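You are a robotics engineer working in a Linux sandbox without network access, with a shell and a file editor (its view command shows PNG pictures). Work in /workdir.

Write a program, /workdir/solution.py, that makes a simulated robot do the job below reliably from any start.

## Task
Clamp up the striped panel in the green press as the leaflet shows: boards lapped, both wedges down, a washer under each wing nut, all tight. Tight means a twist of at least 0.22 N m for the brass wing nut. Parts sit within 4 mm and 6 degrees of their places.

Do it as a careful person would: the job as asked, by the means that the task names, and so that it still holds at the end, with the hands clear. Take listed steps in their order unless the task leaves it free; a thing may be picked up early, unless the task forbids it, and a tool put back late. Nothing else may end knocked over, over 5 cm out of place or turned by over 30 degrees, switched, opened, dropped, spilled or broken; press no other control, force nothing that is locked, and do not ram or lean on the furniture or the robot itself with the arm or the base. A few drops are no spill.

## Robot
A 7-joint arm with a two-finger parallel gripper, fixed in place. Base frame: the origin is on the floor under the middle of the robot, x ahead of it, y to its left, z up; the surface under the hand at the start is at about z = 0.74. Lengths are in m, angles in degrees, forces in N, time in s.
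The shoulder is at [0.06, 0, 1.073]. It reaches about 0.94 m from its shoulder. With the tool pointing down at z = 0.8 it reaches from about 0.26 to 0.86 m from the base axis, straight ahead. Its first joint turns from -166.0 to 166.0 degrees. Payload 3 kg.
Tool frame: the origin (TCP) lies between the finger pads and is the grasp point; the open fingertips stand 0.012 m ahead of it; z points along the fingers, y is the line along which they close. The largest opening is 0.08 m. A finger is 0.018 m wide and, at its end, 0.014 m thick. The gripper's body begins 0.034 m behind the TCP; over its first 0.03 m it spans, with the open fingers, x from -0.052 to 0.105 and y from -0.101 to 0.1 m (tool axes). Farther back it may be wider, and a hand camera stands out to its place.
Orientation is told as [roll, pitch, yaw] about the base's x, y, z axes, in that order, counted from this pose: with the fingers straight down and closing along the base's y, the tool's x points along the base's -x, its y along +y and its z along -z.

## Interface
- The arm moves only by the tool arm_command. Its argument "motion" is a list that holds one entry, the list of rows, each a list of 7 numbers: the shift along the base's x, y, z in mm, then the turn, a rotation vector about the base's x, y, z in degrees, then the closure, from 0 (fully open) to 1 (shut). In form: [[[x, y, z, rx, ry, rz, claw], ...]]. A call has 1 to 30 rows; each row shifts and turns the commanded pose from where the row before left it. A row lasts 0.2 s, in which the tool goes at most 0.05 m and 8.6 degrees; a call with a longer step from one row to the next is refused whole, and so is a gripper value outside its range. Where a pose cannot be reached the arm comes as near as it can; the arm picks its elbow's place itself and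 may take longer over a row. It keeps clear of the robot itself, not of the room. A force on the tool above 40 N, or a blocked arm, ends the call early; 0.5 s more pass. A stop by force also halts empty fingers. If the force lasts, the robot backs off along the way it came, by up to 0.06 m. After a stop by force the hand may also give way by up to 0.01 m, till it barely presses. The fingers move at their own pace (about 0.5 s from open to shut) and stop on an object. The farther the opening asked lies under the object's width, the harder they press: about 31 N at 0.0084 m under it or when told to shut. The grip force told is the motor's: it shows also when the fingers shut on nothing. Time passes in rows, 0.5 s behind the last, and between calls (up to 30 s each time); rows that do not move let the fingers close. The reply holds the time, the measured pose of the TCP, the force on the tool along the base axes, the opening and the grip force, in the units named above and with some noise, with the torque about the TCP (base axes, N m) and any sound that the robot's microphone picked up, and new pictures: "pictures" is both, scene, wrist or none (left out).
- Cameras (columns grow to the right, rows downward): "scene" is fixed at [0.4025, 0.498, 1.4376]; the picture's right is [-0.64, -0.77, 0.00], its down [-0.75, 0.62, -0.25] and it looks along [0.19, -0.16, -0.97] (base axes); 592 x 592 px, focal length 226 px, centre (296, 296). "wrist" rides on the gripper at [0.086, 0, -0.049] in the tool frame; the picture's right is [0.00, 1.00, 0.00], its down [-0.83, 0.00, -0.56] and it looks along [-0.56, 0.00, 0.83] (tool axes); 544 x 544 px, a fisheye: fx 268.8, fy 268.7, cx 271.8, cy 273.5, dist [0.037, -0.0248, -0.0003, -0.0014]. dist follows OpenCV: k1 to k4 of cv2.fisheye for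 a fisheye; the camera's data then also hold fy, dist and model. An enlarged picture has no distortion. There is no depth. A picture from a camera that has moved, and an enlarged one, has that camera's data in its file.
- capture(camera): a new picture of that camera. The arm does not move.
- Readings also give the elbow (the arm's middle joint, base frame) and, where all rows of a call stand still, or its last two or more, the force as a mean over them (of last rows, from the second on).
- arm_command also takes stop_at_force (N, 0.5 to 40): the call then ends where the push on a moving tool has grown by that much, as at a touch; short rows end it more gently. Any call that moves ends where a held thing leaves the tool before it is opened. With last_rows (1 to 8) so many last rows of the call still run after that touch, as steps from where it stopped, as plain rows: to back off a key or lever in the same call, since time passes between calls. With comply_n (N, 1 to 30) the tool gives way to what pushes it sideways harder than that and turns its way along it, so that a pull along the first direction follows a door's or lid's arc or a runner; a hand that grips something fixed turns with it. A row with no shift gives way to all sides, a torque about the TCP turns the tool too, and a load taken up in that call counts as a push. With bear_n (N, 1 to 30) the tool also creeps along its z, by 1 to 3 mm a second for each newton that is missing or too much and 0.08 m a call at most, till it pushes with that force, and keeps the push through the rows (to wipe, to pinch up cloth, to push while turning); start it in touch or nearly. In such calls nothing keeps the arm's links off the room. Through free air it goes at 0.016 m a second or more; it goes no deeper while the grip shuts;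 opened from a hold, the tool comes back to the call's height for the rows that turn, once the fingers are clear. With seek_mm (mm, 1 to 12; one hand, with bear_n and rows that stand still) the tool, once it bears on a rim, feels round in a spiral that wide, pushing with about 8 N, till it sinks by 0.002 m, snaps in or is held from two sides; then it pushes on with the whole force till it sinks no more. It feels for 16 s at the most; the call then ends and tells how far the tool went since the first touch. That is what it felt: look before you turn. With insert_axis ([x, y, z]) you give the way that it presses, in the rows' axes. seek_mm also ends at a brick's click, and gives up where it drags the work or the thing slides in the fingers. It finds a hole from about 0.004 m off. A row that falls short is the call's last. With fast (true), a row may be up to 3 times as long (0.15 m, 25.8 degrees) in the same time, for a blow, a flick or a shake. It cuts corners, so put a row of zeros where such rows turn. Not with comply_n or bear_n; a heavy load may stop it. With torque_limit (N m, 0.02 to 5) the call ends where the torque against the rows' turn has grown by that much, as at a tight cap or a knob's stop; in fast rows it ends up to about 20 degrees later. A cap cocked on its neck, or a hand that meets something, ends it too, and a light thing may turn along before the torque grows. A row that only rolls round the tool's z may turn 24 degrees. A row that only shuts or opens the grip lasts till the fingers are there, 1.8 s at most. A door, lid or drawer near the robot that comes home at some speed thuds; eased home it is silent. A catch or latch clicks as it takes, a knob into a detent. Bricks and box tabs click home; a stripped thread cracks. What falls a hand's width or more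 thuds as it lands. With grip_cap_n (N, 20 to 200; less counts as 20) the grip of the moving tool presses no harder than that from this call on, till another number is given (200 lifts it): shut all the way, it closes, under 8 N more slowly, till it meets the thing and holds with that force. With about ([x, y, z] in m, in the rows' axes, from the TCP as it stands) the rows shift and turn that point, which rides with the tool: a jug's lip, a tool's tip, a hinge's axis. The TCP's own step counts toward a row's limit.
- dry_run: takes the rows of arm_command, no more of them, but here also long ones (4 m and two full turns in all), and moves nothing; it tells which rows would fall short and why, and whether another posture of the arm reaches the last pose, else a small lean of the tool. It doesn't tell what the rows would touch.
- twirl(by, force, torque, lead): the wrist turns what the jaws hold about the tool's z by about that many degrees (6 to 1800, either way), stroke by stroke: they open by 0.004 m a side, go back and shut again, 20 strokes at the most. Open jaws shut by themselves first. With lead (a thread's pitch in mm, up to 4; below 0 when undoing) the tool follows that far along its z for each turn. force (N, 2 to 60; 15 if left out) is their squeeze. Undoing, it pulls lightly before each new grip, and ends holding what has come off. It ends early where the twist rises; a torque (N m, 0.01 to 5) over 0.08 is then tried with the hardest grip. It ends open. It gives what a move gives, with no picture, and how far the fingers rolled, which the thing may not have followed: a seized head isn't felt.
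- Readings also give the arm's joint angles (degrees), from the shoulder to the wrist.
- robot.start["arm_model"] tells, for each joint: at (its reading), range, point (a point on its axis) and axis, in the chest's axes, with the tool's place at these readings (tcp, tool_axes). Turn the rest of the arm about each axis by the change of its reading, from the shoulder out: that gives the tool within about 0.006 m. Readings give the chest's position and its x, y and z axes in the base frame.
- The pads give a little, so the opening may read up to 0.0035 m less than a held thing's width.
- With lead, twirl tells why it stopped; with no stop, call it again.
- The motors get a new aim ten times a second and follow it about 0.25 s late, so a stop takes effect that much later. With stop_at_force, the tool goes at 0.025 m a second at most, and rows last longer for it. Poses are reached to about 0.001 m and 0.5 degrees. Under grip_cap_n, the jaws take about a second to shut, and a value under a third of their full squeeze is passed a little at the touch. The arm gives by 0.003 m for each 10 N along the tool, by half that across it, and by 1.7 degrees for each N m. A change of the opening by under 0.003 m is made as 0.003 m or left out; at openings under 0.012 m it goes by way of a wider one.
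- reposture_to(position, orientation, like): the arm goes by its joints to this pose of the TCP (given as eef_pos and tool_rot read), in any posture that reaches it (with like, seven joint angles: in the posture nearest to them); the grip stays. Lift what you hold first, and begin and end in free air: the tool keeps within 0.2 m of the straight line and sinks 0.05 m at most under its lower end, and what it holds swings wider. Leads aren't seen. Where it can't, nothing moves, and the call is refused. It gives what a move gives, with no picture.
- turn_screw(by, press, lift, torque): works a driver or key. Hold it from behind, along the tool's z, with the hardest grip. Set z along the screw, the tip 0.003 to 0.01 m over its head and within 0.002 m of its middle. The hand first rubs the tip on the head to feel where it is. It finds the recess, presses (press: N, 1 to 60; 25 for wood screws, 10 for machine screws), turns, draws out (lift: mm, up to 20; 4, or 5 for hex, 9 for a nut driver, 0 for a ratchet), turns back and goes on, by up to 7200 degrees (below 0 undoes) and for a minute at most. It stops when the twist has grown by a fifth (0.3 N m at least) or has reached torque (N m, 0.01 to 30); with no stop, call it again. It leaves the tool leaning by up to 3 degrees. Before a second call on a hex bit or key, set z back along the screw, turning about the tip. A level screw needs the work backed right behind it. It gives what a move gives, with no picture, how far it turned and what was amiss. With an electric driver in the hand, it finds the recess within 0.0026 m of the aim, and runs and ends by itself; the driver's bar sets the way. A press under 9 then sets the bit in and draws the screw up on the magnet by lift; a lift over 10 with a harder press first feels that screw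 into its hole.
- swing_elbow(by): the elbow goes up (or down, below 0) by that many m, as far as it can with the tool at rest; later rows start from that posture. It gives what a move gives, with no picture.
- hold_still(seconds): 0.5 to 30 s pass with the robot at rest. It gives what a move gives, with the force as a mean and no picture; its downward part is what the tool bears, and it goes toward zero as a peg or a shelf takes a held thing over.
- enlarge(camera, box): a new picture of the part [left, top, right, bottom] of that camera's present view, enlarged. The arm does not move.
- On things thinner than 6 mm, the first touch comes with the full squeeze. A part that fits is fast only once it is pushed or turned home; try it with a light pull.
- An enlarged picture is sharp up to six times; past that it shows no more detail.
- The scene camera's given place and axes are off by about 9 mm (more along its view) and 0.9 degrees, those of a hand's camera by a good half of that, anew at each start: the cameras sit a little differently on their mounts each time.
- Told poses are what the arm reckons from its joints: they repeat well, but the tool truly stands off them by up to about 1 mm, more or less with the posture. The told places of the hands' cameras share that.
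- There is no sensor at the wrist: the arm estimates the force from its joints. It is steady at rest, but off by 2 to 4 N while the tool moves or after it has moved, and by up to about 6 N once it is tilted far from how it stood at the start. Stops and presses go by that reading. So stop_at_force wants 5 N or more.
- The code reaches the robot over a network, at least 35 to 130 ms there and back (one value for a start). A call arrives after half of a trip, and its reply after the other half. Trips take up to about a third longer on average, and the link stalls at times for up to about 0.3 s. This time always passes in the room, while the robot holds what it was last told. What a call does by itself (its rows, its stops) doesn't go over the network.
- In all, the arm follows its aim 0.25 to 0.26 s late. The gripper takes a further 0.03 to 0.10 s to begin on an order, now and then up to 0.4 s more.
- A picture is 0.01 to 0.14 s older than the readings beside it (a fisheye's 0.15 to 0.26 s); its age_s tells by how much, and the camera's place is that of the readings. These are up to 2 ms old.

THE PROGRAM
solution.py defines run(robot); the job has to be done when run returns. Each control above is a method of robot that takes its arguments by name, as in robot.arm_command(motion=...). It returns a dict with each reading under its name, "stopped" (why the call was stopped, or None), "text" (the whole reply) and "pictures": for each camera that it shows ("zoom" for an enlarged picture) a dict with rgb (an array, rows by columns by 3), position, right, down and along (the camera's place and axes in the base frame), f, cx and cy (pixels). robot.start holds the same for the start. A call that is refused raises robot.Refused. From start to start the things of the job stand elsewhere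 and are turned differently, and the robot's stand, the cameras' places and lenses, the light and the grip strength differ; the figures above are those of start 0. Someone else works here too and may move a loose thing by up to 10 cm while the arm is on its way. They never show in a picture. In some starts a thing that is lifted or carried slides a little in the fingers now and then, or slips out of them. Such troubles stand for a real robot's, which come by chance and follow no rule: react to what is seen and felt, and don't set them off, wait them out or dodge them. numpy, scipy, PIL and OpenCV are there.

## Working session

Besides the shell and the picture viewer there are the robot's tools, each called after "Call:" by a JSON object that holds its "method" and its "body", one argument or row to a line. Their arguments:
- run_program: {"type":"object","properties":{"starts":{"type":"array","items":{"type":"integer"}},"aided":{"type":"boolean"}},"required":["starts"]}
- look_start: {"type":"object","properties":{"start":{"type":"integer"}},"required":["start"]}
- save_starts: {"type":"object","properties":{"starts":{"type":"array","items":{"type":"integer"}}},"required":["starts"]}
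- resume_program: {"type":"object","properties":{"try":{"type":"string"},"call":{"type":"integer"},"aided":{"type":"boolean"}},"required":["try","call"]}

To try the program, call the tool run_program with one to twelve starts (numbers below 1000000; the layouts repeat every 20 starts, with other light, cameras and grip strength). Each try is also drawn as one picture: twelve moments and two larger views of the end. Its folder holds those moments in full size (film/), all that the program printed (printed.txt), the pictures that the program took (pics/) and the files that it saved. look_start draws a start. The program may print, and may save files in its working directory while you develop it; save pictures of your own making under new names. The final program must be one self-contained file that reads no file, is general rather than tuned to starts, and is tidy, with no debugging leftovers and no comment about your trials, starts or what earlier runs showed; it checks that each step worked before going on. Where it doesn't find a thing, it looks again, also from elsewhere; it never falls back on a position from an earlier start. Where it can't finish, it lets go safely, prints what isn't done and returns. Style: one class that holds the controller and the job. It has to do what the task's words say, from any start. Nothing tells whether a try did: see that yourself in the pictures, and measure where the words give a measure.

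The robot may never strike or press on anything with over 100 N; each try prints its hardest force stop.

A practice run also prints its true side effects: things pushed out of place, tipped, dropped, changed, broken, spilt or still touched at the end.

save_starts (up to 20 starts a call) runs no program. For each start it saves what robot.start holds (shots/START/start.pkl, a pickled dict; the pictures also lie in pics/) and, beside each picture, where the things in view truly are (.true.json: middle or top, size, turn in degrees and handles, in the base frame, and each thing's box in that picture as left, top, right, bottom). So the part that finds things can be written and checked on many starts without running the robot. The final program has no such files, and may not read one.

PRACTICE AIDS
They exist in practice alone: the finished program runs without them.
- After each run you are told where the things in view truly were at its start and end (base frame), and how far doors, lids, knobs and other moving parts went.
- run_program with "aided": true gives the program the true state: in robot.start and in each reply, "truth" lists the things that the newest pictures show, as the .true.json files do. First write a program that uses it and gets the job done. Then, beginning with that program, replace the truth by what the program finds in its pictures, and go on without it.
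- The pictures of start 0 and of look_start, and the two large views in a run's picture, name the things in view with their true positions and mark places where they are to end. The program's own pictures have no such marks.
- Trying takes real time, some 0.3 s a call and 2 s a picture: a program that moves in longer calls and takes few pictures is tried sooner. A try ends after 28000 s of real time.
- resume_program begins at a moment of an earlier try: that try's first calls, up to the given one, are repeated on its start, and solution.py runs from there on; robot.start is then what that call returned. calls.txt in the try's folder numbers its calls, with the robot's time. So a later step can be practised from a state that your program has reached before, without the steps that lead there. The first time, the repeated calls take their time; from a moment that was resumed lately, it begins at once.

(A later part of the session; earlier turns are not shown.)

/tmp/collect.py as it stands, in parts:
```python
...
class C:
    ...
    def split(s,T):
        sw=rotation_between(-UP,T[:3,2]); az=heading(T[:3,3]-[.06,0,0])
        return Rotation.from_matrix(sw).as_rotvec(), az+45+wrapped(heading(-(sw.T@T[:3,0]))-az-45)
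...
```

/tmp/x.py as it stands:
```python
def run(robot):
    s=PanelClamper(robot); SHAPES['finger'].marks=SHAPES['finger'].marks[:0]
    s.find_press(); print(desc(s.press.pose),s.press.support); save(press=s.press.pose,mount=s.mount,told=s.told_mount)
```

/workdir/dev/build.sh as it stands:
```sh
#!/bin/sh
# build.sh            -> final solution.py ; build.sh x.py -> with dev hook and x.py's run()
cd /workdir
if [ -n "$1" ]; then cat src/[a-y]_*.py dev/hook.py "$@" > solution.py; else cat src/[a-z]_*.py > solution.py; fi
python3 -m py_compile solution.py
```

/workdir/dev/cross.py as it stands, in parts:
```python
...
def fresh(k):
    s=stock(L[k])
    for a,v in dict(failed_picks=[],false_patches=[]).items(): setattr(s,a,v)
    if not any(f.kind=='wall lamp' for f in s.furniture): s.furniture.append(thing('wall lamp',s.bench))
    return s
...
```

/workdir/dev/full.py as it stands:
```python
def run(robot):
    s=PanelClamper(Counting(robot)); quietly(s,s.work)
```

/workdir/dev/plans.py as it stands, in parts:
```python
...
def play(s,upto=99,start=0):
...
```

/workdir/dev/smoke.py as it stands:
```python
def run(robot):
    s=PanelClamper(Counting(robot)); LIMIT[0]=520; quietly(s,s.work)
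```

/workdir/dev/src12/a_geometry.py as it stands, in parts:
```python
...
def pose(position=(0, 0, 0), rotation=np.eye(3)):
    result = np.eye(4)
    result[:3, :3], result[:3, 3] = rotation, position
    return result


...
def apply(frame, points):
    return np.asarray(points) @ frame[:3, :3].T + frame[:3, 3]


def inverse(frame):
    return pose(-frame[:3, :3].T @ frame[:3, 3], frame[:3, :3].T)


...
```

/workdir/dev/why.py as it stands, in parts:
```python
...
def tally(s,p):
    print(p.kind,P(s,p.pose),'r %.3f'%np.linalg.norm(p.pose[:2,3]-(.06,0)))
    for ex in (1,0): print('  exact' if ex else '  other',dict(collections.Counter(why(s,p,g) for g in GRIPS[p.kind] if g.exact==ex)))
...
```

```bash
cd /workdir && cat > /tmp/c1.py <<'E'
import sys; sys.argv=sys.argv[:1]
src=open('/workdir/dev/cross.py').read().split("if __name__")[0]
exec(src)
for i,j in((10,15),(16,15)):
    s,o=fresh(i),fresh(j); C=o.bench@inverse(s.bench)
    for p in s.loose+s.furniture+[s.press]: p.pose=C@p.pose
    s.bench,s.chest,s.arm=o.bench,o.chest,o.arm
    print(i,j,(apply(inverse(s.bench),np.array([.06,0,1]))*1e3).round())
    L0=list(s.loose)
    print(play(s))
    for p in L0:
        if not any(p is q for q in s.placed):
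            print(apply(inverse(s.bench),p.pose[:3,3])*1e3); tally(s,p)
E
timeout 550 python3 /tmp/c1.py 2>&1 | cut -c1-260
```

```text
10 15 [ 214. -447.  260.]
c16 c16 f[c6 r0.8 l0 t0 d0]3 l7 l7 l[c3 r0.0 l0 t0 d0]:THERE IS NO WA l l7 w w c c w2 w2 w2 w2 n n n n
[-445.9    56.64   11.28]
lapped board [-445.9    56.63   -8.18] [  0.1 -28.7   0.4] r 0.830
  exact {'finger/bench': 6}
  other {'finger/bench': 791, 'lean': 112, 'finger/mat': 55, 'reach': 20, 'reach2': 2}
16 15 [ 214. -447.  260.]
c16 c16 f3 l7 l7 l:THERE IS NO WA l l7 w w[c8 r1.7 l50 t0 d0] c c[c7 r0.0 l1 t0 d0] w2 w2 w2 w2 n n n n[c59 r1.0 l1 t124 d0][c24 r1.9 l27 t36 d5]
[-442.19  163.93   14.44]
lapped board [-442.18  163.93   -5.27] [-5.5 -0.2 -5.9] r 0.896
  exact {'reach': 6}
  other {'reach': 443, 'finger/mat': 74, 'finger/bench': 422, 'body/bench': 5, 'lean': 36}
```

```bash
cd /workdir && sh dev/build.sh dev/smoke.py && for r in runs/043*; do echo -n "$r: "; awk '/in hand/{n++} /insert /{printf "%d ", n; n=0} /again/{n=0}' $r/out.txt; echo; done
```

```text
runs/043_start141: 1 1 1 1 1 1 1 1 1 1 1 1 1 1 1 1 2 1 2 1 
runs/043_start142: 1 1 1 1 1 2 1 1 1 1 1 1 1 1 1 2 1 1 1 1 
runs/043_start143: 1 1 1 1 1 1 1 1 2 1 1 1 1 1 1 1 1 1 1 1 
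runs/043_start144: 1 1 1 1 1 1 1 1 1 1 1 1 1 1 1 1 1 1 1 1 
runs/043_start145: 1 1 1 1 1 1 1 1 1 1 1 1 1 1 1 1 2 
runs/043_start146: 1 1 1 1 1 1 1 1 1 1 1 1 1 1 1 1 1 1 1 
runs/043_start148: 1 1 1 1 1 2 1 1 1 1 1 1 1 1 1 1 1 1 1 1 
runs/043_start149: 1 1 1 1 1 1 1 1 1 1 1 1 1 1 1 1 1 1 2 1 
runs/043_start150: 1 1 1 1 1 1 1 1 1 1 1 2 1 1 1 1 1 1 1 2 
runs/043_start152: 1 1 1 1 1 1 1 1 1 1 1 1 1 1 1 1 1 1 1 1 
runs/043_start156: 1 1 1 1 1 1 1 1 1 1 1 1 1 1 1 1 1 1 1 
runs/043_start157: 1 1 1 1 1 1 1 1 1 1 1 1 1 1 1 1 1 1 1 2 
```

Call:
{"method": "run_program", "body": {
  "starts": [143]
}}

```text
start 143: the program ran to its end; ended at 431 s after 281 calls; force stops 0; side effects: none; picture: runs/049_start143/film.png
truly, at the start (base frame, m): walnut edge board middle [0.525, 0.332, 0.755], turned -87.0 degrees; pale lapped board middle [0.505, 0.557, 0.754], turned 97.0 degrees; walnut lapped board middle [0.286, 0.435, 0.755], turned 15.0 degrees; pale lapped board middle [0.521, 0.396, 0.755], turned -87.0 degrees; walnut lapped board middle [0.517, 0.46, 0.755], turned -87.0 degrees; pale edge board middle [0.389, 0.456, 0.755], turned 3.0 degrees; beech wedge middle [0.397, 0.329, 0.774], turned -87.0 degrees; beech wedge middle [0.358, 0.316, 0.774], turned 115.0 degrees; oak caul middle [0.5, -0.11, 0.756], turned 4.0 degrees; thick washer middle [0.534, -0.314, 0.758], turned -86.0 degrees; oak caul middle [0.503, -0.158, 0.756], turned 4.0 degrees; thick washer middle [0.574, -0.311, 0.758], turned -86.0 degrees; oak caul middle [0.507, -0.205, 0.756], turned 4.0 degrees; thick washer middle [0.613, -0.308, 0.758], turned -86.0 degrees; oak caul middle [0.51, -0.253, 0.756], turned 4.0 degrees; thick washer middle [0.653, -0.305,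 0.758], turned -86.0 degrees
truly, at the end (base frame, m): walnut edge board middle [0.47, 0.2, 0.783], turned -84.0 degrees; pale lapped board middle [0.505, 0.557, 0.754], turned 97.0 degrees; walnut lapped board middle [0.286, 0.435, 0.755], turned 15.0 degrees; pale lapped board middle [0.473, 0.169, 0.783], turned -84.0 degrees; walnut lapped board middle [0.517, 0.46, 0.755], turned -87.0 degrees; pale edge board middle [0.389, 0.456, 0.755], turned 3.0 degrees; beech wedge middle [0.397, 0.329, 0.774], turned -87.0 degrees; beech wedge middle [0.358, 0.316, 0.774], turned 115.0 degrees; oak caul middle [0.5, -0.11, 0.756], turned 4.0 degrees; oak caul middle [0.421, 0.112, 0.768], turned 96.0 degrees; oak caul middle [0.507, -0.205, 0.756], turned 4.0 degrees; oak caul middle [0.533, 0.123, 0.768], turned 96.0 degrees; lapped parts board middle [0.443, 0.424, 0.744], turned -87.0 degrees; panel press middle [0.478, 0.118, 0.781], turned -84.0 degrees
failed tries 0 | RuntimeError: watchdog | == call 281 t=431 cpu=55 real=520 end
```

```bash
cd /workdir && rm -rf dev/src13 && cp -r src dev/src13 && sh dev/build.sh dev/full.py && df -h /workdir | tail -1 && du -sh runs
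```

```text
/dev/vda        252G   13G   69G  16% /
11G	runs
```

Call:
{"method": "run_program", "body": {
  "starts": [160,165,166,167,170,171,173,174,175,176,178,179]
}}

```text
start 160: the program ran to its end; ended at 931 s after 586 calls; force stops 1, the hardest at 40 N; side effects: none; picture: runs/050_start160/film.png
truly, at the start (base frame, m): walnut edge board middle [0.543, 0.47, 0.755], turned -82.0 degrees; pale lapped board middle [0.516, 0.661, 0.755], turned -82.0 degrees; walnut lapped board middle [0.287, 0.632, 0.755], turned 0.0 degrees; pale lapped board middle [0.534, 0.534, 0.755], turned -82.0 degrees; walnut lapped board middle [0.525, 0.597, 0.755], turned -82.0 degrees; pale edge board middle [0.398, 0.583, 0.755], turned 8.0 degrees; beech wedge middle [0.335, 0.465, 0.774], turned -123.0 degrees; beech wedge middle [0.32, 0.414, 0.774], turned 31.0 degrees; oak caul middle [0.536, 0.022, 0.756], turned 2.0 degrees; thick washer middle [0.564, -0.183, 0.758], turned -88.0 degrees; oak caul middle [0.538, -0.026, 0.756], turned 2.0 degrees; thick washer middle [0.604, -0.182, 0.758], turned -88.0 degrees; oak caul middle [0.54, -0.074, 0.756], turned 2.0 degrees; thick washer middle [0.643, -0.18, 0.758], turned -88.0 degrees; oak caul middle [0.542, -0.122, 0.756], turned 2.0 degrees; thick washer middle [0.683, -0.178, 0.758], turned -88.0 degrees
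truly, at the end (base frame, m): walnut edge board middle [0.5, 0.326, 0.783], turned -84.0 degrees; pale lapped board middle [0.552, -0.042, 0.755], turned 92.0 degrees; walnut lapped board middle [0.508, 0.265, 0.783], turned -84.0 degrees; pale lapped board middle [0.504, 0.296, 0.783], turned -84.0 degrees; walnut lapped board middle [0.525, 0.595, 0.755], turned -82.0 degrees; pale edge board middle [0.398, 0.583, 0.755], turned 8.0 degrees; beech wedge middle [0.335, 0.465, 0.774], turned -123.0 degrees; beech wedge middle [0.32, 0.414, 0.774], turned 31.0 degrees; oak caul middle [0.523, -0.006, 0.756], turned 2.0 degrees; thick washer middle [0.565, -0.183, 0.758], turned -88.0 degrees; oak caul middle [0.565, 0.251, 0.768], turned 97.0 degrees; thick washer middle [0.604, -0.182, 0.758], turned -88.0 degrees; oak caul middle [0.454, 0.237, 0.768], turned 97.0 degrees; thick washer middle [0.643, -0.18, 0.758], turned -88.0 degrees; oak caul middle [0.542, -0.122, 0.756], turned 2.0 degrees; thick washer middle [0.683, -0.178, 0.758], turned -88.0 degrees
failed tries 10 | Stopped because every try with the lapped board failed. Not done: the boards, the wedges, the upper cauls, the washers, the wing nuts. | == call 586 t=931 cpu=109 real=1342 end

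start 165: the program ran to its end; ended at 1775 s after 1168 calls; force stops 0; side effects: none; picture: runs/050_start165/film.png
truly, at the start (base frame, m): walnut edge board middle [0.56, 0.465, 0.755], turned -87.0 degrees; pale lapped board middle [0.55, 0.657, 0.755], turned -87.0 degrees; walnut lapped board middle [0.301, 0.561, 0.75], turned 3.0 degrees; pale lapped board middle [0.557, 0.529, 0.755], turned -87.0 degrees; walnut lapped board middle [0.553, 0.593, 0.755], turned -87.0 degrees; pale edge board middle [0.419, 0.564, 0.755], turned -9.0 degrees; beech wedge middle [0.446, 0.433, 0.774], turned -27.0 degrees; beech wedge middle [0.347, 0.436, 0.774], turned -154.0 degrees; oak caul middle [0.456, -0.003, 0.756], turned 1.0 degrees; thick washer middle [0.478, -0.208, 0.758], turned -89.0 degrees; oak caul middle [0.456, -0.051, 0.756], turned 1.0 degrees; thick washer middle [0.517, -0.208, 0.758], turned -89.0 degrees; oak caul middle [0.457, -0.099, 0.756], turned 1.0 degrees; thick washer middle [0.557, -0.208, 0.758], turned -89.0 degrees; oak caul middle [0.457, -0.147, 0.756], turned 1.0 degrees; thick washer middle [0.596, -0.207, 0.758], turned -89.0 degrees
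truly, at the end (base frame, m): walnut edge board middle [0.485, 0.301, 0.783], turned -92.0 degrees; pale lapped board middle [0.481, 0.211, 0.783], turned -92.0 degrees; walnut lapped board middle [0.48, 0.181, 0.783], turned -92.0 degrees; pale lapped board middle [0.484, 0.271, 0.783], turned -92.0 degrees; walnut lapped board middle [0.483, 0.241, 0.783], turned 88.0 degrees; pale edge board middle [0.479, 0.15, 0.783], turned -92.0 degrees; beech wedge middle [0.5, 0.119, 0.786], turned -92.0 degrees; beech wedge middle [0.456, 0.121, 0.786], turned 88.0 degrees; oak caul middle [0.538, 0.215, 0.798], turned -92.0 degrees; thick washer middle [0.542, 0.347, 0.808], turned -72.0 degrees; oak caul middle [0.425, 0.219, 0.768], turned 88.0 degrees; thick washer middle [0.532, 0.084, 0.807], turned -68.0 degrees; oak caul middle [0.426, 0.219, 0.798], turned 88.0 degrees; thick washer middle [0.421, 0.087, 0.808], turned -76.0 degrees; oak caul middle [0.537, 0.215, 0.768], turned 88.0 degrees; thick washer middle [0.43, 0.351, 0.808], turned -106.0 degrees
failed tries 2 | The panel is clamped up. | == call 1168 t=1775 cpu=135 real=4097 end

start 166: the program ran to its end; ended at 3237 s after 2009 calls; force stops 0; side effects: none; picture: runs/050_start166/film.png
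truly, at the start (base frame, m): walnut edge board middle [0.58, 0.294, 0.755], turned -97.0 degrees; pale lapped board middle [0.604, 0.485, 0.755], turned -97.0 degrees; walnut lapped board middle [0.4, 0.45, 0.755], turned -7.0 degrees; pale lapped board middle [0.588, 0.358, 0.755], turned -97.0 degrees; walnut lapped board middle [0.596, 0.421, 0.755], turned -97.0 degrees; pale edge board middle [0.456, 0.466, 0.755], turned 171.0 degrees; beech wedge middle [0.444, 0.257, 0.763], turned -95.0 degrees; beech wedge middle [0.401, 0.292, 0.774], turned -28.0 degrees; oak caul middle [0.452, -0.144, 0.756], turned -11.0 degrees; thick washer middle [0.433, -0.35, 0.758], turned -101.0 degrees; oak caul middle [0.443, -0.191, 0.756], turned -11.0 degrees; thick washer middle [0.472, -0.357, 0.758], turned -101.0 degrees; oak caul middle [0.434, -0.238, 0.756], turned -11.0 degrees; thick washer middle [0.511, -0.365, 0.758], turned -101.0 degrees; oak caul middle [0.425, -0.285, 0.756], turned -11.0 degrees; thick washer middle [0.549, -0.372, 0.758], turned -101.0 degrees
truly, at the end (base frame, m): walnut edge board middle [0.497, 0.157, 0.783], turned -98.0 degrees; pale lapped board middle [0.493, 0.128, 0.783], turned -98.0 degrees; walnut lapped board middle [0.489, 0.098, 0.783], turned -98.0 degrees; pale lapped board middle [0.485, 0.069, 0.783], turned -98.0 degrees; walnut lapped board middle [0.481, 0.039, 0.783], turned -98.0 degrees; pale edge board middle [0.477, 0.009, 0.783], turned -97.0 degrees; beech wedge middle [0.451, -0.019, 0.786], turned 82.0 degrees; beech wedge middle [0.495, -0.024, 0.786], turned -98.0 degrees; oak caul middle [0.43, 0.083, 0.798], turned -97.0 degrees; thick washer middle [0.524, -0.063, 0.808], turned -76.0 degrees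; oak caul middle [0.541, 0.067, 0.798], turned 83.0 degrees; thick washer middle [0.413, -0.048, 0.808], turned -74.0 degrees; oak caul middle [0.541, 0.067, 0.768], turned 82.0 degrees; thick washer middle [0.447, 0.213, 0.808], turned -74.0 degrees; oak caul middle [0.43, 0.082, 0.768], turned 83.0 degrees; thick washer middle [0.558, 0.199, 0.808], turned 104.0 degrees
failed tries 11 | Stopped because every try with the nut failed. Not done: the wing nuts. | == call 2009 t=3236 cpu=595 real=5869 end

start 167: the program ran to its end; ended at 1750 s after 1177 calls; force stops 0; side effects: none; picture: runs/050_start167/film.png
truly, at the start (base frame, m): walnut edge board middle [0.422, 0.49, 0.755], turned -77.0 degrees; pale lapped board middle [0.38, 0.678, 0.755], turned -77.0 degrees; walnut lapped board middle [0.16, 0.624, 0.755], turned -140.0 degrees; pale lapped board middle [0.408, 0.553, 0.755], turned -77.0 degrees; walnut lapped board middle [0.394, 0.615, 0.755], turned -77.0 degrees; pale edge board middle [0.268, 0.591, 0.755], turned 13.0 degrees; beech wedge middle [0.273, 0.475, 0.774], turned -117.0 degrees; beech wedge middle [0.31, 0.413, 0.762], turned -77.0 degrees; oak caul middle [0.441, 0.056, 0.756], turned 15.0 degrees; thick washer middle [0.513, -0.138, 0.758], turned -75.0 degrees; oak caul middle [0.454, 0.009, 0.756], turned 15.0 degrees; thick washer middle [0.551, -0.128, 0.758], turned -75.0 degrees; oak caul middle [0.466, -0.037, 0.756], turned 15.0 degrees; thick washer middle [0.589, -0.118, 0.758], turned -75.0 degrees; oak caul middle [0.478, -0.083, 0.756], turned 15.0 degrees; thick washer middle [0.628, -0.108, 0.758], turned -75.0 degrees
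truly, at the end (base frame, m): walnut edge board middle [0.387, 0.333, 0.783], turned -78.0 degrees; pale lapped board middle [0.394, 0.304, 0.783], turned -78.0 degrees; walnut lapped board middle [0.411, 0.216, 0.783], turned -78.0 degrees; pale lapped board middle [0.406, 0.246, 0.783], turned -78.0 degrees; walnut lapped board middle [0.4, 0.275, 0.783], turned -78.0 degrees; pale edge board middle [0.418, 0.187, 0.783], turned -78.0 degrees; beech wedge middle [0.446, 0.161, 0.786], turned 100.0 degrees; beech wedge middle [0.402, 0.152, 0.786], turned 101.0 degrees; oak caul middle [0.349, 0.24, 0.798], turned -78.0 degrees; thick washer middle [0.431, 0.392, 0.808], turned -55.0 degrees; oak caul middle [0.458, 0.263, 0.798], turned 102.0 degrees; thick washer middle [0.486, 0.134, 0.808], turned -57.0 degrees; oak caul middle [0.458, 0.263, 0.768], turned 102.0 degrees; thick washer middle [0.376, 0.111, 0.807], turned -55.0 degrees; oak caul middle [0.348, 0.24, 0.768], turned 102.0 degrees; thick washer middle [0.323, 0.37, 0.808], turned -55.0 degrees
failed tries 1 | The panel is clamped up. | == call 1177 t=1750 cpu=120 real=4265 end

start 170: the program ran to its end; ended at 1717 s after 1146 calls; force stops 0; side effects: none; picture: runs/050_start170/film.png
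truly, at the start (base frame, m): walnut edge board middle [0.219, 0.621, 0.755], turned -45.0 degrees; pale lapped board middle [0.049, 0.78, 0.751], turned -44.0 degrees; walnut lapped board middle [-0.034, 0.549, 0.755], turned -163.0 degrees; pale lapped board middle [0.174, 0.667, 0.755], turned -45.0 degrees; walnut lapped board middle [0.129, 0.712, 0.755], turned -45.0 degrees; pale edge board middle [0.035, 0.625, 0.755], turned 45.0 degrees; beech wedge middle [0.075, 0.503, 0.774], turned -112.0 degrees; beech wedge middle [0.067, 0.445, 0.774], turned -13.0 degrees; oak caul middle [0.476, 0.267, 0.756], turned 43.0 degrees; thick washer middle [0.631, 0.131, 0.758], turned -47.0 degrees; oak caul middle [0.508, 0.232, 0.756], turned 43.0 degrees; thick washer middle [0.66, 0.158, 0.758], turned -47.0 degrees; oak caul middle [0.541, 0.197, 0.756], turned 43.0 degrees; thick washer middle [0.689, 0.185, 0.758], turned -47.0 degrees; oak caul middle [0.574, 0.162, 0.756], turned 43.0 degrees; thick washer middle [0.718, 0.212, 0.758], turned -47.0 degrees
truly, at the end (base frame, m): walnut edge board middle [0.269, 0.486, 0.783], turned -45.0 degrees; pale lapped board middle [0.334, 0.424, 0.783], turned -45.0 degrees; walnut lapped board middle [0.312, 0.445, 0.783], turned -45.0 degrees; pale lapped board middle [0.291, 0.466, 0.783], turned -45.0 degrees; walnut lapped board middle [0.355, 0.403, 0.783], turned -45.0 degrees; pale edge board middle [0.376, 0.382, 0.783], turned -45.0 degrees; beech wedge middle [0.382, 0.344, 0.786], turned 136.0 degrees; beech wedge middle [0.413, 0.376, 0.786], turned -45.0 degrees; oak caul middle [0.289, 0.388, 0.798], turned -44.0 degrees; thick washer middle [0.462, 0.375, 0.807], turned -31.0 degrees; oak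 caul middle [0.29, 0.388, 0.768], turned 135.0 degrees; thick washer middle [0.384, 0.296, 0.807], turned -48.0 degrees; oak caul middle [0.368, 0.469, 0.798], turned 135.0 degrees; thick washer middle [0.275, 0.561, 0.808], turned -47.0 degrees; oak caul middle [0.368, 0.468, 0.768], turned 135.0 degrees; thick washer middle [0.196, 0.481, 0.808], turned -68.0 degrees
failed tries 0 | The panel is clamped up. | == call 1146 t=1717 cpu=107 real=4262 end

start 171: the program ran to its end; ended at 2625 s after 1678 calls; force stops 0; side effects: none; picture: runs/050_start171/film.png
truly, at the start (base frame, m): walnut edge board middle [0.444, 0.538, 0.755], turned -87.0 degrees; pale lapped board middle [0.436, 0.729, 0.755], turned -87.0 degrees; walnut lapped board middle [0.25, 0.631, 0.755], turned 6.0 degrees; pale lapped board middle [0.441, 0.602, 0.755], turned -87.0 degrees; walnut lapped board middle [0.438, 0.666, 0.755], turned -87.0 degrees; pale edge board middle [0.31, 0.664, 0.755], turned 3.0 degrees; beech wedge middle [0.402, 0.471, 0.766], turned 168.0 degrees; beech wedge middle [0.331, 0.551, 0.774], turned -92.0 degrees; oak caul middle [0.45, 0.076, 0.756], turned 5.0 degrees; thick washer middle [0.488, -0.128, 0.758], turned -85.0 degrees; oak caul middle [0.455, 0.028, 0.756], turned 5.0 degrees; thick washer middle [0.527, -0.124, 0.758], turned -85.0 degrees; oak caul middle [0.459, -0.02, 0.756], turned 5.0 degrees; thick washer middle [0.567, -0.121, 0.758], turned -85.0 degrees; oak caul middle [0.463, -0.067, 0.756], turned 5.0 degrees; thick washer middle [0.606, -0.117, 0.758], turned -85.0 degrees
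truly, at the end (base frame, m): walnut edge board middle [0.422, 0.363, 0.783], turned -82.0 degrees; pale lapped board middle [0.434, 0.275, 0.783], turned -82.0 degrees; walnut lapped board middle [0.431, 0.304, 0.783], turned -82.0 degrees; pale lapped board middle [0.427, 0.334, 0.783], turned -82.0 degrees; walnut lapped board middle [0.439, 0.245, 0.783], turned -82.0 degrees; pale edge board middle [0.444, 0.215, 0.783], turned -82.0 degrees; beech wedge middle [0.427, 0.182, 0.786], turned 99.0 degrees; beech wedge middle [0.47, 0.188, 0.786], turned 99.0 degrees; oak caul middle [0.379, 0.273, 0.798], turned -81.0 degrees; thick washer middle [0.508, 0.159, 0.808], turned -59.0 degrees; oak caul middle [0.489, 0.289, 0.798], turned 98.0 degrees; thick washer middle [0.397, 0.142, 0.808], turned -60.0 degrees; oak caul middle [0.378, 0.273, 0.768], turned 98.0 degrees; thick washer middle [0.359, 0.403, 0.808], turned 121.0 degrees; oak caul middle [0.489, 0.289, 0.768], turned 98.0 degrees; thick washer middle [0.469, 0.42, 0.808], turned -60.0 degrees
failed tries 7 | Stopped because every try with the washer failed. Not done: the washers, the wing nuts. | == call 1678 t=2624 cpu=269 real=3758 end

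start 173: the program ran to its end; ended at 2000 s after 1335 calls; force stops 0; side effects: none; picture: runs/050_start173/film.png
truly, at the start (base frame, m): walnut edge board middle [0.54, 0.332, 0.755], turned -91.0 degrees; pale lapped board middle [0.579, 0.527, 0.755], turned -101.0 degrees; walnut lapped board middle [0.346, 0.469, 0.755], turned -1.0 degrees; pale lapped board middle [0.542, 0.396, 0.755], turned -91.0 degrees; walnut lapped board middle [0.543, 0.46, 0.755], turned -91.0 degrees; pale edge board middle [0.416, 0.467, 0.755], turned -1.0 degrees; beech wedge middle [0.414, 0.278, 0.751], turned -163.0 degrees; beech wedge middle [0.27, 0.369, 0.751], turned 85.0 degrees; oak caul middle [0.461, -0.127, 0.756], turned 4.0 degrees; thick washer middle [0.497, -0.331, 0.758], turned -86.0 degrees; oak caul middle [0.465, -0.175, 0.756], turned 4.0 degrees; thick washer middle [0.536, -0.328, 0.758], turned -86.0 degrees; oak caul middle [0.469, -0.222, 0.756], turned 4.0 degrees; thick washer middle [0.575, -0.325, 0.758], turned -86.0 degrees; oak caul middle [0.472, -0.27, 0.756], turned 4.0 degrees; thick washer middle [0.615, -0.322, 0.758], turned -86.0 degrees
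truly, at the end (base frame, m): walnut edge board middle [0.471, 0.161, 0.783], turned -90.0 degrees; pale lapped board middle [0.472, 0.131, 0.783], turned -90.0 degrees; walnut lapped board middle [0.471, 0.101, 0.783], turned -90.0 degrees; pale lapped board middle [0.471, 0.072, 0.783], turned -90.0 degrees; walnut lapped board middle [0.471, 0.042, 0.783], turned -90.0 degrees; pale edge board middle [0.471, 0.012, 0.783], turned -90.0 degrees; beech wedge middle [0.449, -0.019, 0.786], turned 90.0 degrees; beech wedge middle [0.493, -0.019, 0.786], turned -90.0 degrees; oak caul middle [0.415, 0.077, 0.798], turned 90.0 degrees; thick washer middle [0.526, -0.054, 0.808], turned -68.0 degrees; oak caul middle [0.526, 0.077, 0.768], turned 90.0 degrees; thick washer middle [0.415, -0.054, 0.807], turned -67.0 degrees; oak caul middle [0.414, 0.077, 0.768], turned 90.0 degrees; thick washer middle [0.416, 0.21, 0.808], turned -5.0 degrees; oak caul middle [0.527, 0.078, 0.798], turned 90.0 degrees; thick washer middle [0.526, 0.209, 0.808], turned -112.0 degrees
failed tries 4 | The panel is clamped up. | == call 1335 t=2000 cpu=178 real=4512 end

start 174: the program ran to its end; ended at 2088 s after 1418 calls; force stops 0; side effects: none; picture: runs/050_start174/film.png
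truly, at the start (base frame, m): walnut edge board middle [0.499, 0.424, 0.755], turned -82.0 degrees; pale lapped board middle [0.473, 0.614, 0.755], turned -82.0 degrees; walnut lapped board middle [0.285, 0.529, 0.755], turned 8.0 degrees; pale lapped board middle [0.49, 0.487, 0.755], turned -82.0 degrees; walnut lapped board middle [0.482, 0.551, 0.755], turned -82.0 degrees; pale edge board middle [0.354, 0.538, 0.755], turned 8.0 degrees; beech wedge middle [0.329, 0.406, 0.774], turned 130.0 degrees; beech wedge middle [0.279, 0.415, 0.774], turned -168.0 degrees; oak caul middle [0.486, 0.0, 0.756], turned 8.0 degrees; thick washer middle [0.536, -0.201, 0.758], turned -82.0 degrees; oak caul middle [0.493, -0.047, 0.756], turned 8.0 degrees; thick washer middle [0.575, -0.195, 0.758], turned -82.0 degrees; oak caul middle [0.5, -0.095, 0.756], turned 8.0 degrees; thick washer middle [0.614, -0.189, 0.758], turned -82.0 degrees; oak caul middle [0.507, -0.142, 0.756], turned 8.0 degrees; thick washer middle [0.653, -0.184, 0.758], turned -82.0 degrees
truly, at the end (base frame, m): walnut edge board middle [0.451, 0.282, 0.783], turned -82.0 degrees; pale lapped board middle [0.455, 0.252, 0.783], turned -82.0 degrees; walnut lapped board middle [0.46, 0.223, 0.783], turned -82.0 degrees; pale lapped board middle [0.464, 0.193, 0.783], turned -82.0 degrees; walnut lapped board middle [0.468, 0.164, 0.783], turned -82.0 degrees; pale edge board middle [0.472, 0.134, 0.783], turned -82.0 degrees; beech wedge middle [0.454, 0.1, 0.786], turned -82.0 degrees; beech wedge middle [0.497, 0.106, 0.786], turned -82.0 degrees; oak caul middle [0.407, 0.191, 0.798], turned 98.0 degrees; thick washer middle [0.426, 0.061, 0.807], turned -59.0 degrees; oak caul middle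 [0.407, 0.192, 0.768], turned 98.0 degrees; thick washer middle [0.536, 0.077, 0.807], turned -59.0 degrees; oak caul middle [0.517, 0.207, 0.798], turned 98.0 degrees; thick washer middle [0.388, 0.322, 0.808], turned -60.0 degrees; oak caul middle [0.517, 0.207, 0.768], turned 98.0 degrees; thick washer middle [0.5, 0.338, 0.808], turned -59.0 degrees
failed tries 2 | The panel is clamped up. | == call 1418 t=2088 cpu=131 real=4725 end

start 175: the program ran to its end; ended at 1570 s after 1073 calls; force stops 0; side effects: none; picture: runs/050_start175/film.png
truly, at the start (base frame, m): walnut edge board middle [0.175, 0.647, 0.755], turned -52.0 degrees; pale lapped board middle [0.057, 0.798, 0.755], turned -52.0 degrees; walnut lapped board middle [-0.111, 0.67, 0.755], turned -146.0 degrees; pale lapped board middle [0.136, 0.697, 0.755], turned -52.0 degrees; walnut lapped board middle [0.096, 0.748, 0.755], turned -52.0 degrees; pale edge board middle [-0.007, 0.672, 0.755], turned 38.0 degrees; beech wedge middle [-0.003, 0.523, 0.774], turned 80.0 degrees; beech wedge middle [0.076, 0.492, 0.752], turned -53.0 degrees; oak caul middle [0.412, 0.273, 0.756], turned 37.0 degrees; thick washer middle [0.553, 0.121, 0.758], turned -53.0 degrees; oak caul middle [0.441, 0.235, 0.756], turned 37.0 degrees; thick washer middle [0.584, 0.145, 0.758], turned -53.0 degrees; oak caul middle [0.47, 0.196, 0.756], turned 37.0 degrees; thick washer middle [0.616, 0.168, 0.758], turned -53.0 degrees; oak caul middle [0.499, 0.158, 0.756], turned 37.0 degrees; thick washer middle [0.647, 0.192, 0.758], turned -53.0 degrees
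truly, at the end (base frame, m): walnut edge board middle [0.232, 0.508, 0.783], turned -53.0 degrees; pale lapped board middle [0.286, 0.436, 0.783], turned -53.0 degrees; walnut lapped board middle [0.304, 0.412, 0.783], turned -53.0 degrees; pale lapped board middle [0.25, 0.484, 0.783], turned -53.0 degrees; walnut lapped board middle [0.268, 0.46, 0.783], turned -53.0 degrees; pale edge board middle [0.323, 0.389, 0.783], turned -53.0 degrees; beech wedge middle [0.358, 0.378, 0.786], turned -53.0 degrees; beech wedge middle [0.323, 0.351, 0.786], turned -53.0 degrees; oak caul middle [0.238, 0.408, 0.798], turned -53.0 degrees; thick washer middle [0.318, 0.303, 0.807], turned -31.0 degrees; oak caul middle [0.327, 0.475, 0.798], turned 127.0 degrees; thick washer middle [0.407, 0.371, 0.807], turned -75.0 degrees; oak caul middle [0.327, 0.475, 0.768], turned 127.0 degrees; thick washer middle [0.246, 0.58, 0.808], turned -31.0 degrees; oak caul middle [0.238, 0.407, 0.768], turned 127.0 degrees; thick washer middle [0.157, 0.512, 0.808], turned 149.0 degrees
failed tries 0 | The panel is clamped up. | == call 1073 t=1570 cpu=96 real=3860 end

start 176: the program ran to its end; ended at 1827 s after 1184 calls; force stops 0; side effects: none; picture: runs/050_start176/film.png
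truly, at the start (base frame, m): walnut edge board middle [0.446, 0.492, 0.755], turned -96.0 degrees; pale lapped board middle [0.507, 0.726, 0.755], turned -87.0 degrees; walnut lapped board middle [0.235, 0.596, 0.755], turned 10.0 degrees; pale lapped board middle [0.441, 0.562, 0.755], turned -80.0 degrees; walnut lapped board middle [0.43, 0.625, 0.755], turned -80.0 degrees; pale edge board middle [0.304, 0.607, 0.755], turned 10.0 degrees; beech wedge middle [0.176, 0.462, 0.751], turned -83.0 degrees; beech wedge middle [0.279, 0.481, 0.774], turned -180.0 degrees; oak caul middle [0.443, 0.059, 0.756], turned 6.0 degrees; thick washer middle [0.485, -0.144, 0.758], turned -84.0 degrees; oak caul middle [0.448, 0.011, 0.756], turned 6.0 degrees; thick washer middle [0.524, -0.14, 0.758], turned -84.0 degrees; oak caul middle [0.453, -0.037, 0.756], turned 6.0 degrees; thick washer middle [0.563, -0.136, 0.758], turned -84.0 degrees; oak caul middle [0.447, -0.089, 0.756], turned -178.0 degrees; thick washer middle [0.603, -0.131, 0.758], turned -84.0 degrees
truly, at the end (base frame, m): walnut edge board middle [0.402, 0.347, 0.783], turned -82.0 degrees; pale lapped board middle [0.415, 0.258, 0.783], turned -82.0 degrees; walnut lapped board middle [0.411, 0.288, 0.783], turned -82.0 degrees; pale lapped board middle [0.407, 0.317, 0.783], turned -82.0 degrees; walnut lapped board middle [0.42, 0.228, 0.783], turned -81.0 degrees; pale edge board middle [0.424, 0.198, 0.783], turned -82.0 degrees; beech wedge middle [0.407, 0.165, 0.786], turned 99.0 degrees; beech wedge middle [0.45, 0.171, 0.786], turned 98.0 degrees; oak caul middle [0.359, 0.257, 0.798], turned 98.0 degrees; thick washer middle [0.45, 0.403, 0.808], turned -105.0 degrees; oak caul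 middle [0.47, 0.272, 0.798], turned 98.0 degrees; thick washer middle [0.379, 0.125, 0.808], turned -105.0 degrees; oak caul middle [0.36, 0.256, 0.768], turned 98.0 degrees; thick washer middle [0.34, 0.387, 0.808], turned -60.0 degrees; oak caul middle [0.47, 0.272, 0.768], turned -81.0 degrees; thick washer middle [0.489, 0.142, 0.807], turned -59.0 degrees
failed tries 0 | The panel is clamped up. | == call 1184 t=1827 cpu=136 real=4317 end

start 178: the program ran to its end; ended at 1649 s after 1080 calls; force stops 0; side effects: none; picture: runs/050_start178/film.png
truly, at the start (base frame, m): walnut edge board middle [0.25, 0.633, 0.755], turned -45.0 degrees; pale lapped board middle [0.115, 0.769, 0.755], turned -45.0 degrees; walnut lapped board middle [-0.044, 0.652, 0.755], turned 58.0 degrees; pale lapped board middle [0.205, 0.678, 0.755], turned -45.0 degrees; walnut lapped board middle [0.16, 0.724, 0.755], turned -45.0 degrees; pale edge board middle [0.066, 0.637, 0.755], turned 45.0 degrees; beech wedge middle [0.07, 0.45, 0.766], turned 124.0 degrees; beech wedge middle [0.04, 0.507, 0.774], turned 97.0 degrees; oak caul middle [0.443, 0.262, 0.748], turned 28.0 degrees; thick washer middle [0.612, 0.073, 0.758], turned -57.0 degrees; oak caul middle [0.509, 0.194, 0.756], turned 33.0 degrees; thick washer middle [0.645, 0.095, 0.758], turned -57.0 degrees; oak caul middle [0.535, 0.154, 0.756], turned 33.0 degrees; thick washer middle [0.678, 0.117, 0.758], turned -57.0 degrees; oak caul middle [0.561, 0.114, 0.756], turned 33.0 degrees; thick washer middle [0.711, 0.139, 0.758], turned -57.0 degrees
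truly, at the end (base frame, m): walnut edge board middle [0.285, 0.478, 0.783], turned -50.0 degrees; pale lapped board middle [0.304, 0.455, 0.783], turned -50.0 degrees; walnut lapped board middle [0.323, 0.432, 0.783], turned -50.0 degrees; pale lapped board middle [0.342, 0.41, 0.783], turned -50.0 degrees; walnut lapped board middle [0.361, 0.387, 0.783], turned -50.0 degrees; pale edge board middle [0.38, 0.364, 0.783], turned -50.0 degrees; beech wedge middle [0.382, 0.325, 0.786], turned -48.0 degrees; beech wedge middle [0.417, 0.354, 0.786], turned 130.0 degrees; oak caul middle [0.294, 0.379, 0.798], turned 130.0 degrees; thick washer middle [0.379, 0.277, 0.807], turned -64.0 degrees; oak caul middle [0.38, 0.449, 0.768], turned 130.0 degrees; thick washer middle [0.296, 0.551, 0.808], turned 152.0 degrees; oak caul middle [0.295, 0.378, 0.768], turned 130.0 degrees; thick washer middle [0.465, 0.349, 0.808], turned -29.0 degrees; oak caul middle [0.38, 0.45, 0.798], turned 130.0 degrees; thick washer middle [0.211, 0.48, 0.808], turned -29.0 degrees
failed tries 0 | The panel is clamped up. | == call 1080 t=1649 cpu=103 real=3986 end

start 179: the program ran to its end; ended at 1945 s after 1258 calls; force stops 0; side effects: none; picture: runs/050_start179/film.png
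truly, at the start (base frame, m): walnut edge board middle [0.458, 0.429, 0.755], turned -77.0 degrees; pale lapped board middle [0.415, 0.616, 0.755], turned -77.0 degrees; walnut lapped board middle [0.236, 0.513, 0.755], turned 13.0 degrees; pale lapped board middle [0.492, 0.509, 0.755], turned -74.0 degrees; walnut lapped board middle [0.429, 0.554, 0.755], turned -77.0 degrees; pale edge board middle [0.304, 0.528, 0.755], turned 13.0 degrees; beech wedge middle [0.334, 0.341, 0.755], turned 34.0 degrees; beech wedge middle [0.411, 0.361, 0.766], turned 27.0 degrees; oak caul middle [0.441, -0.04, 0.756], turned 5.0 degrees; thick washer middle [0.479, -0.244, 0.758], turned -85.0 degrees; oak caul middle [0.445, -0.088, 0.756], turned 5.0 degrees; thick washer middle [0.518, -0.241, 0.758], turned -85.0 degrees; oak caul middle [0.449, -0.136, 0.756], turned 5.0 degrees; thick washer middle [0.557, -0.237, 0.758], turned -85.0 degrees; oak caul middle [0.453, -0.184, 0.756], turned 5.0 degrees; thick washer middle [0.597, -0.234, 0.758], turned -85.0 degrees
truly, at the end (base frame, m): walnut edge board middle [0.41, 0.248, 0.783], turned -83.0 degrees; pale lapped board middle [0.42, 0.159, 0.783], turned -83.0 degrees; walnut lapped board middle [0.424, 0.13, 0.783], turned -83.0 degrees; pale lapped board middle [0.414, 0.219, 0.783], turned -83.0 degrees; walnut lapped board middle [0.417, 0.189, 0.783], turned -83.0 degrees; pale edge board middle [0.427, 0.099, 0.783], turned -84.0 degrees; beech wedge middle [0.408, 0.067, 0.786], turned -83.0 degrees; beech wedge middle [0.452, 0.072, 0.786], turned -84.0 degrees; oak caul middle [0.363, 0.159, 0.798], turned 97.0 degrees; thick washer middle [0.489, 0.04, 0.808], turned -61.0 degrees; oak caul middle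 [0.363, 0.159, 0.768], turned 97.0 degrees; thick washer middle [0.349, 0.291, 0.808], turned 108.0 degrees; oak caul middle [0.475, 0.172, 0.798], turned 96.0 degrees; thick washer middle [0.379, 0.029, 0.808], turned -62.0 degrees; oak caul middle [0.475, 0.172, 0.768], turned 96.0 degrees; thick washer middle [0.46, 0.303, 0.808], turned -61.0 degrees
failed tries 11 | Stopped because every try with the nut failed. Not done: the wing nuts. | == call 1258 t=1945 cpu=240 real=3895 end
```

```bash
cd /workdir && cat dev/fails.sh dev/seg.sh dev/dr.sh; sh dev/fails.sh 050 | cut -c1-200
```

```text
#!/bin/sh
for d in /workdir/runs/$1*; do echo "## $(basename $d)"; awk '{if(match($0,/\[[0-9]+\]/))c=substr($0,RSTART,RLENGTH)} /^A try|^Stopped|Error|stock \{.+\}/{sub("A try with the ","");sub(" failed","");sub(/; the commanded.*/,"");sub(/Not done.*/,"");sub(/the arm was stopped on its way: stopped in/,"way"); print c,substr($0,1,90)}' $d/out.txt | awk '{k=$0; sub(/^[^ ]* /,"",k); if(k==p)printf " %s",$1; else printf "%s%s",(NR>1?"\n":""),$0; p=k} END{if(NR)print ""}'; done
#!/bin/sh
# seg.sh run from to [width]
awk -v a=$2 -v b=$3 '{if(match($0,/\[[0-9]+\]/))c=substr($0,RSTART+1,RLENGTH-2)+0} c>=a&&c<=b' /workdir/runs/$1/out.txt | sed -E 's/arm_command stopped: stopped in//; s/the force on the tool changed by as much as was aske/touch/; s/ +/ /g; s/\[ /[/g; s/ cpu [0-9.]+//' | cut -c1-${4:-170}
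#!/bin/sh
# dr.sh RUN [n]: drops and what followed
sed -n '/DROPPED\|held thing left\|A try/,$p' /workdir/runs/$1/out.txt | grep -E "DROPPED|stopped:.*left the tool; the commanded pose is \[|^\[[0-9]+\]|A try|GAVE|Stopped|Error|stopped:.*over|push|NOT OK" | grep -v "injected" | sed 's/A try with the .* failed:/FAIL/; s/cpu [0-9.]*//; s/sup 0\./s/; s/\.[0-9]*\([] ]\)/\1/g' | tr -s ' ' | cut -c1-110 | head -${2:-60}
## 050_start160
[306] lapped board: way row 5: the held thing left the tool
[357] lapped board: the fingers did not get round the lapped board. [385] [413] [441] [469] [497] [527] [555] [583]
[583] Stopped because every try with the lapped board. 
## 050_start165
[163] caul: way row 4: the held thing left the tool
[295] lapped board: way row 10: the held thing left the tool
## 050_start166
[210] first board: the first board is no longer where it was.
[1006] nut: the nut does not come to lie as it is needed. [1118] [1228] [1340] [1450] [1562] [1674] [1784] [1896] [2006]
[2006] Stopped because every try with the nut. 
## 050_start167
[226] first board: the first board is no longer where it was.
## 050_start170
## 050_start171
[360] last board: the last board is no longer where it was.
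[542] caul: way row 3: the held thing left the tool
[668] washer: the fingers did not get round the washer.
[717] washer: the washer has slipped out of the fingers.
[1040] washer: there is no way to take the washer. [1358]
[1675] washer: no washer was found.
[1675] Stopped because every try with the washer. 
## 050_start173
[308] lapped board: way row 6: the held thing left the tool
[610] washer: way row 13: the held thing left the tool
[694] washer: way row 23: the held thing left the tool
[920] nut: way row 12: the held thing left the tool
## 050_start174
[218] caul: the caul has slid too far in the fingers.
[655] caul: the caul did not go in.
## 050_start175
## 050_start176
## 050_start178
## 050_start179
[201] first board: the first board is no longer where it was.
[264] lapped board: way row 5: the held thing left the tool
[348] lapped board: way row 4: the held thing left the tool
[440] last board: way row 5: the held thing left the tool
[552] wedge: way row 6: the held thing left the tool
[780] washer: way row 12: the held thing left the tool
[850] nut: the nut is no longer where it was.
[1186] nut: a nut is not seen on its stud.
[1209] nut: there is no way to take the nut. [1232] [1255]
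[1255] Stopped because every try with the nut. 
```

```bash
cd /workdir && sh dev/seg.sh 050_start160 296 445 200
```

```text
 [297] placed lapped board [-20.9 0.18 23.39] [0.4 0.2 -0.8] sup 0.72 
== call 297 t=426 cpu=45 real=625 lapped board
 plan lapped board [-412.71 56.51 -5.29] [0.3 0.3 0.9] grip [-3.1 -25. 14.2] [180. 0. -90.] slack 5.0 drop 7.0 risk 0.8 cost 2.9 to [10.37 -0. 23.3 ] [0. 0. 0.]
 [300] again [-0.16 -0.11 0.19] rot 0.1 sup 0.82
 [306] row 5: the held thing left the tool; the commanded pose is [0.4889, 0.6475, 0.871] [0.2, 1.0, 0.5] [0.12, -0.02, 0.03] 0.0
A try with the lapped board failed: the arm was stopped on its way: stopped in row 5: the held thing left the tool; the commanded pose is now the measured one.
 press moved [-0.52 -0.79] sup 0.82
[329] board21 lapped board [-382.57 30.81 -4.48] [0.1 0. 1. ] sup 0.77 
 plan lapped board [-382.57 30.81 -4.48] [0.1 0. 1. ] none
 plan lapped board [-382.57 30.81 -4.48] [0.1 0. 1. ] grip [-3.1 -65. 14.2] [180. 0. -90.] slack 5.0 drop 0.0 risk 0.8 cost 7.1 to [289.37 9.43 -3.88] [0.1 -0. -4.6]
 [334] again [0.23 -0.14 -0.04] rot 0.1 sup 0.81
 [343] in hand [-1.33 0. 0.44] [-0. -0.14 -0.09] sup [0.61 0.63 0.63 0.61 0.37 0.63] open 28.7 
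[352] board22 lapped board [289.51 7.46 -3.84] [0.8 0.1 -4.6] sup 0.65 
 plan lapped board [289.51 7.46 -3.84] [0.8 0.1 -4.6] grip [-3.1 -8. 14.2] [180. 0. -90.] slack 5.0 drop 7.0 risk 0.8 cost 2.2 to [10.37 0. 23.3 ] [0. 0. 0.]
 [355] again [0.19 -0.07 -0.04] rot 0.2 sup 0.66
 [357] row 8: touch [0.5423, -0.0387, 0.7761] [0.7, 1.3, 2.4] [-0.17, 0.27, 0.12] 0.0396
A try with the lapped board failed: the fingers did not get round the lapped board.
 press moved [0.25 0.49] sup 0.82
[380] board23 lapped board [289.05 6.91 -4.14] [0.2 0.3 -4.6] sup 0.67 
 plan lapped board [289.05 6.91 -4.14] [0.2 0.3 -4.6] grip [-3.1 8. 14.2] [-180. 0. 90.] slack 5.0 drop 7.5 risk 0.8 cost 3.8 to [10.37 0. 23.3 ] [0. 0. 0.]
 [383] again [1.36 -0. 0.08] rot 0.5 sup 0.74
 [385] row 9: touch [0.5608, -0.0378, 0.7763] [0.8, -0.1, 1.5] [0.16, 0.14, -0.06] 0.0397
A try with the lapped board failed: the fingers did not get round the lapped board.
 [386] row 2: the force on the tool passed its limit at 40 N (the [0.5608, -0.0378, 0.7768] [-0.5, 1.6, 1.0] [-0.03, -0.01, 0.13] 0.0397
 press moved [-0.51 -0.25] sup 0.77
[408] board24 lapped board [289.69 7.2 -4.15] [0.3 0.2 -4.6] sup 0.67 
 plan lapped board [289.69 7.2 -4.15] [0.3 0.2 -4.6] grip [-3.1 -8. 14.2] [180. 0. -90.] slack 5.0 drop 7.0 risk 7.8 cost 9.2 to [10.37 -0. 23.3 ] [0. 0. 0.]
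 [411] again [-0.06 -0.16 -0.01] rot 0.4 sup 0.68
 [413] row 9: touch [0.5432, -0.0386, 0.7762] [2.2, 2.7, 0.9] [-0.16, 0.23, -0.04] 0.0397
A try with the lapped board failed: the fingers did not get round the lapped board.
 press moved [0.44 0.12] sup 0.87
[436] board25 lapped board [289.31 7.29 -4.1 ] [0.2 0.2 -4.5] sup 0.67 
 plan lapped board [289.31 7.29 -4.1 ] [0.2 0.2 -4.5] grip [-3.1 8. 14.2] [-180. 0. 90.] slack 5.0 drop 7.5 risk 7.8 cost 10.8 to [10.37 0. 23.3 ] [0. 0. 0.]
 [439] again [1.24 0.12 0.05] rot 0.4 sup 0.75
 [441] row 10: the force on the tool changed by as much as was ask [0.5612, -0.0385, 0.7761] [-2.8, 0.0, 6.0] [0.46, 0.04, 0.05] 0.0396
A try with the lapped board failed: the fingers did not get round the lapped board.
 press moved [-0.02 0.11] sup 0.82
```

```bash
cd /workdir && sh dev/seg.sh 050_start166 880 1030 200
```

```text
 [899] nut gap 0.05 yaw off 0 sup 0.73 0.84 off [-0.16 -0.45] tool off [0.46 -0.35]
== call 899 t=1312 cpu=101 real=2978 nut
 plan nut [279.61 -198.23 -8.11] [123.5 0.6 -16.9] none
 plan nut [279.61 -198.23 -8.11] [123.5 0.6 -16.9] grip [0. 10.48 7.33] [0. -42. 90.] slack 5.0 drop 1.0 risk 2.2 cost 62.9 to [303.35 52.74 -0.1 ] [123.5 0.6 -3.5]
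 [904] again [-0.62 -0.12 0.19] rot 0.2 sup 0.77
 [913] in hand [0.44 -0. 0.65] [0.07 -0.37 -0.05] sup [0.82 0.81 0.82 0.82 0.82 0.81] open 39.3 
[922] nut25 nut [303.3 52.98 -0.39] [123.6 0.6 -3.7] sup 0.67 
 plan nut [303.3 52.98 -0.39] [123.6 0.6 -3.7] none
 plan nut [303.3 52.98 -0.39] [123.6 0.6 -3.7] grip [0. 7.55 5.1 ] [-0. -57. 90.] slack 2.0 drop 0.5 risk 1.3 cost 58.6 to [303.35 52.74 -0.09] [123.6 0.6 -3.4]
 [925] again [-0.64 -0.33 0.14] rot 0.4 sup 0.80
 [934] in hand [-0.62 -0.02 0.75] [0.05 -0.39 -0.05] sup [0.72 0.73 0.73 0.72 0.72 0.72] open 39.1 
[943] nut26 nut [303.34 52.37 -0.41] [123.6 0.5 -4.4] sup 0.67 
 plan nut [303.34 52.37 -0.41] [123.6 0.5 -4.4] none
 plan nut [303.34 52.37 -0.41] [123.6 0.5 -4.4] grip [0. 7.55 5.1 ] [-0. -57. 90.] slack 2.0 drop 0.5 risk 1.3 cost 58.6 to [303.35 52.74 -0.09] [123.6 0.5 -3.4]
 [946] again [-0.74 -0.06 0.07] rot 0.5 sup 0.80
 [955] in hand [-0.05 0. 0.04] [0.03 -0.41 -0.01] sup [0.73 0.74 0.74 0.74 0.73 0.74] open 39.3 
[964] nut27 nut [303.05 52.71 -0.6 ] [123.6 0.6 -3.6] sup 0.67 
 plan nut [303.05 52.71 -0.6 ] [123.6 0.6 -3.6] none
 plan nut [303.05 52.71 -0.6 ] [123.6 0.6 -3.6] grip [0. 7.55 5.1 ] [-0. -57. 90.] slack 5.0 drop 0.5 risk 1.6 cost 58.9 to [303.35 52.74 -0.06] [123.6 0.6 -3.4]
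 [967] again [-0.63 -0.29 0.23] rot 0.6 sup 0.80
 [976] in hand [-0.46 -0.07 0.32] [0.04 -0.61 -0.04] sup [0.72 0.73 0.73 0.72 0.72 0.73] open 39.3 
[985] nut28 nut [303.27 51.87 -0.45] [123.6 0.7 -3.9] sup 0.68 
 plan nut [303.27 51.87 -0.45] [123.6 0.7 -3.9] none
 plan nut [303.27 51.87 -0.45] [123.6 0.7 -3.9] grip [0. 7.55 5.1 ] [-0. -57. 90.] slack 3.2 drop 0.5 risk 1.5 cost 58.8 to [303.35 52.74 -0.03] [123.6 0.7 -3.4]
 [988] again [-0.65 -0.34 0.23] rot 0.6 sup 0.80
 [997] in hand [-0.31 -0.03 1.19] [-0.01 -0.43 -0. ] sup [0.75 0.75 0.75 0.74 0.74 0.75] open 39.0 
[1006] nut29 nut [303.75 52.05 -0.71] [123.6 0.5 -4. ] sup 0.67 
A try with the nut failed: the nut does not come to lie as it is needed.
 press moved [-0.65 -0.09] sup 0.77
 plan nut [304.39 52.17 -0.71] [123.6 0.5 -4. ] none
 plan nut [304.39 52.17 -0.71] [123.6 0.5 -4. ] grip [0. 7.55 5.1 ] [-0. -57. 90.] slack 3.2 drop 0.5 risk 1.6 cost 58.9 to [303.99 52.86 -0.1 ] [123.6 0.5 -3.4]
 [1014] again [-0.45 0.11 0.31] rot 0.5 sup 0.81
 [1023] in hand [-0.99 -0.04 0.26] [0. -0.09 -0.01] sup [0.71 0.72 0.71 0.72 0.72 0.72] open 39.3 
```

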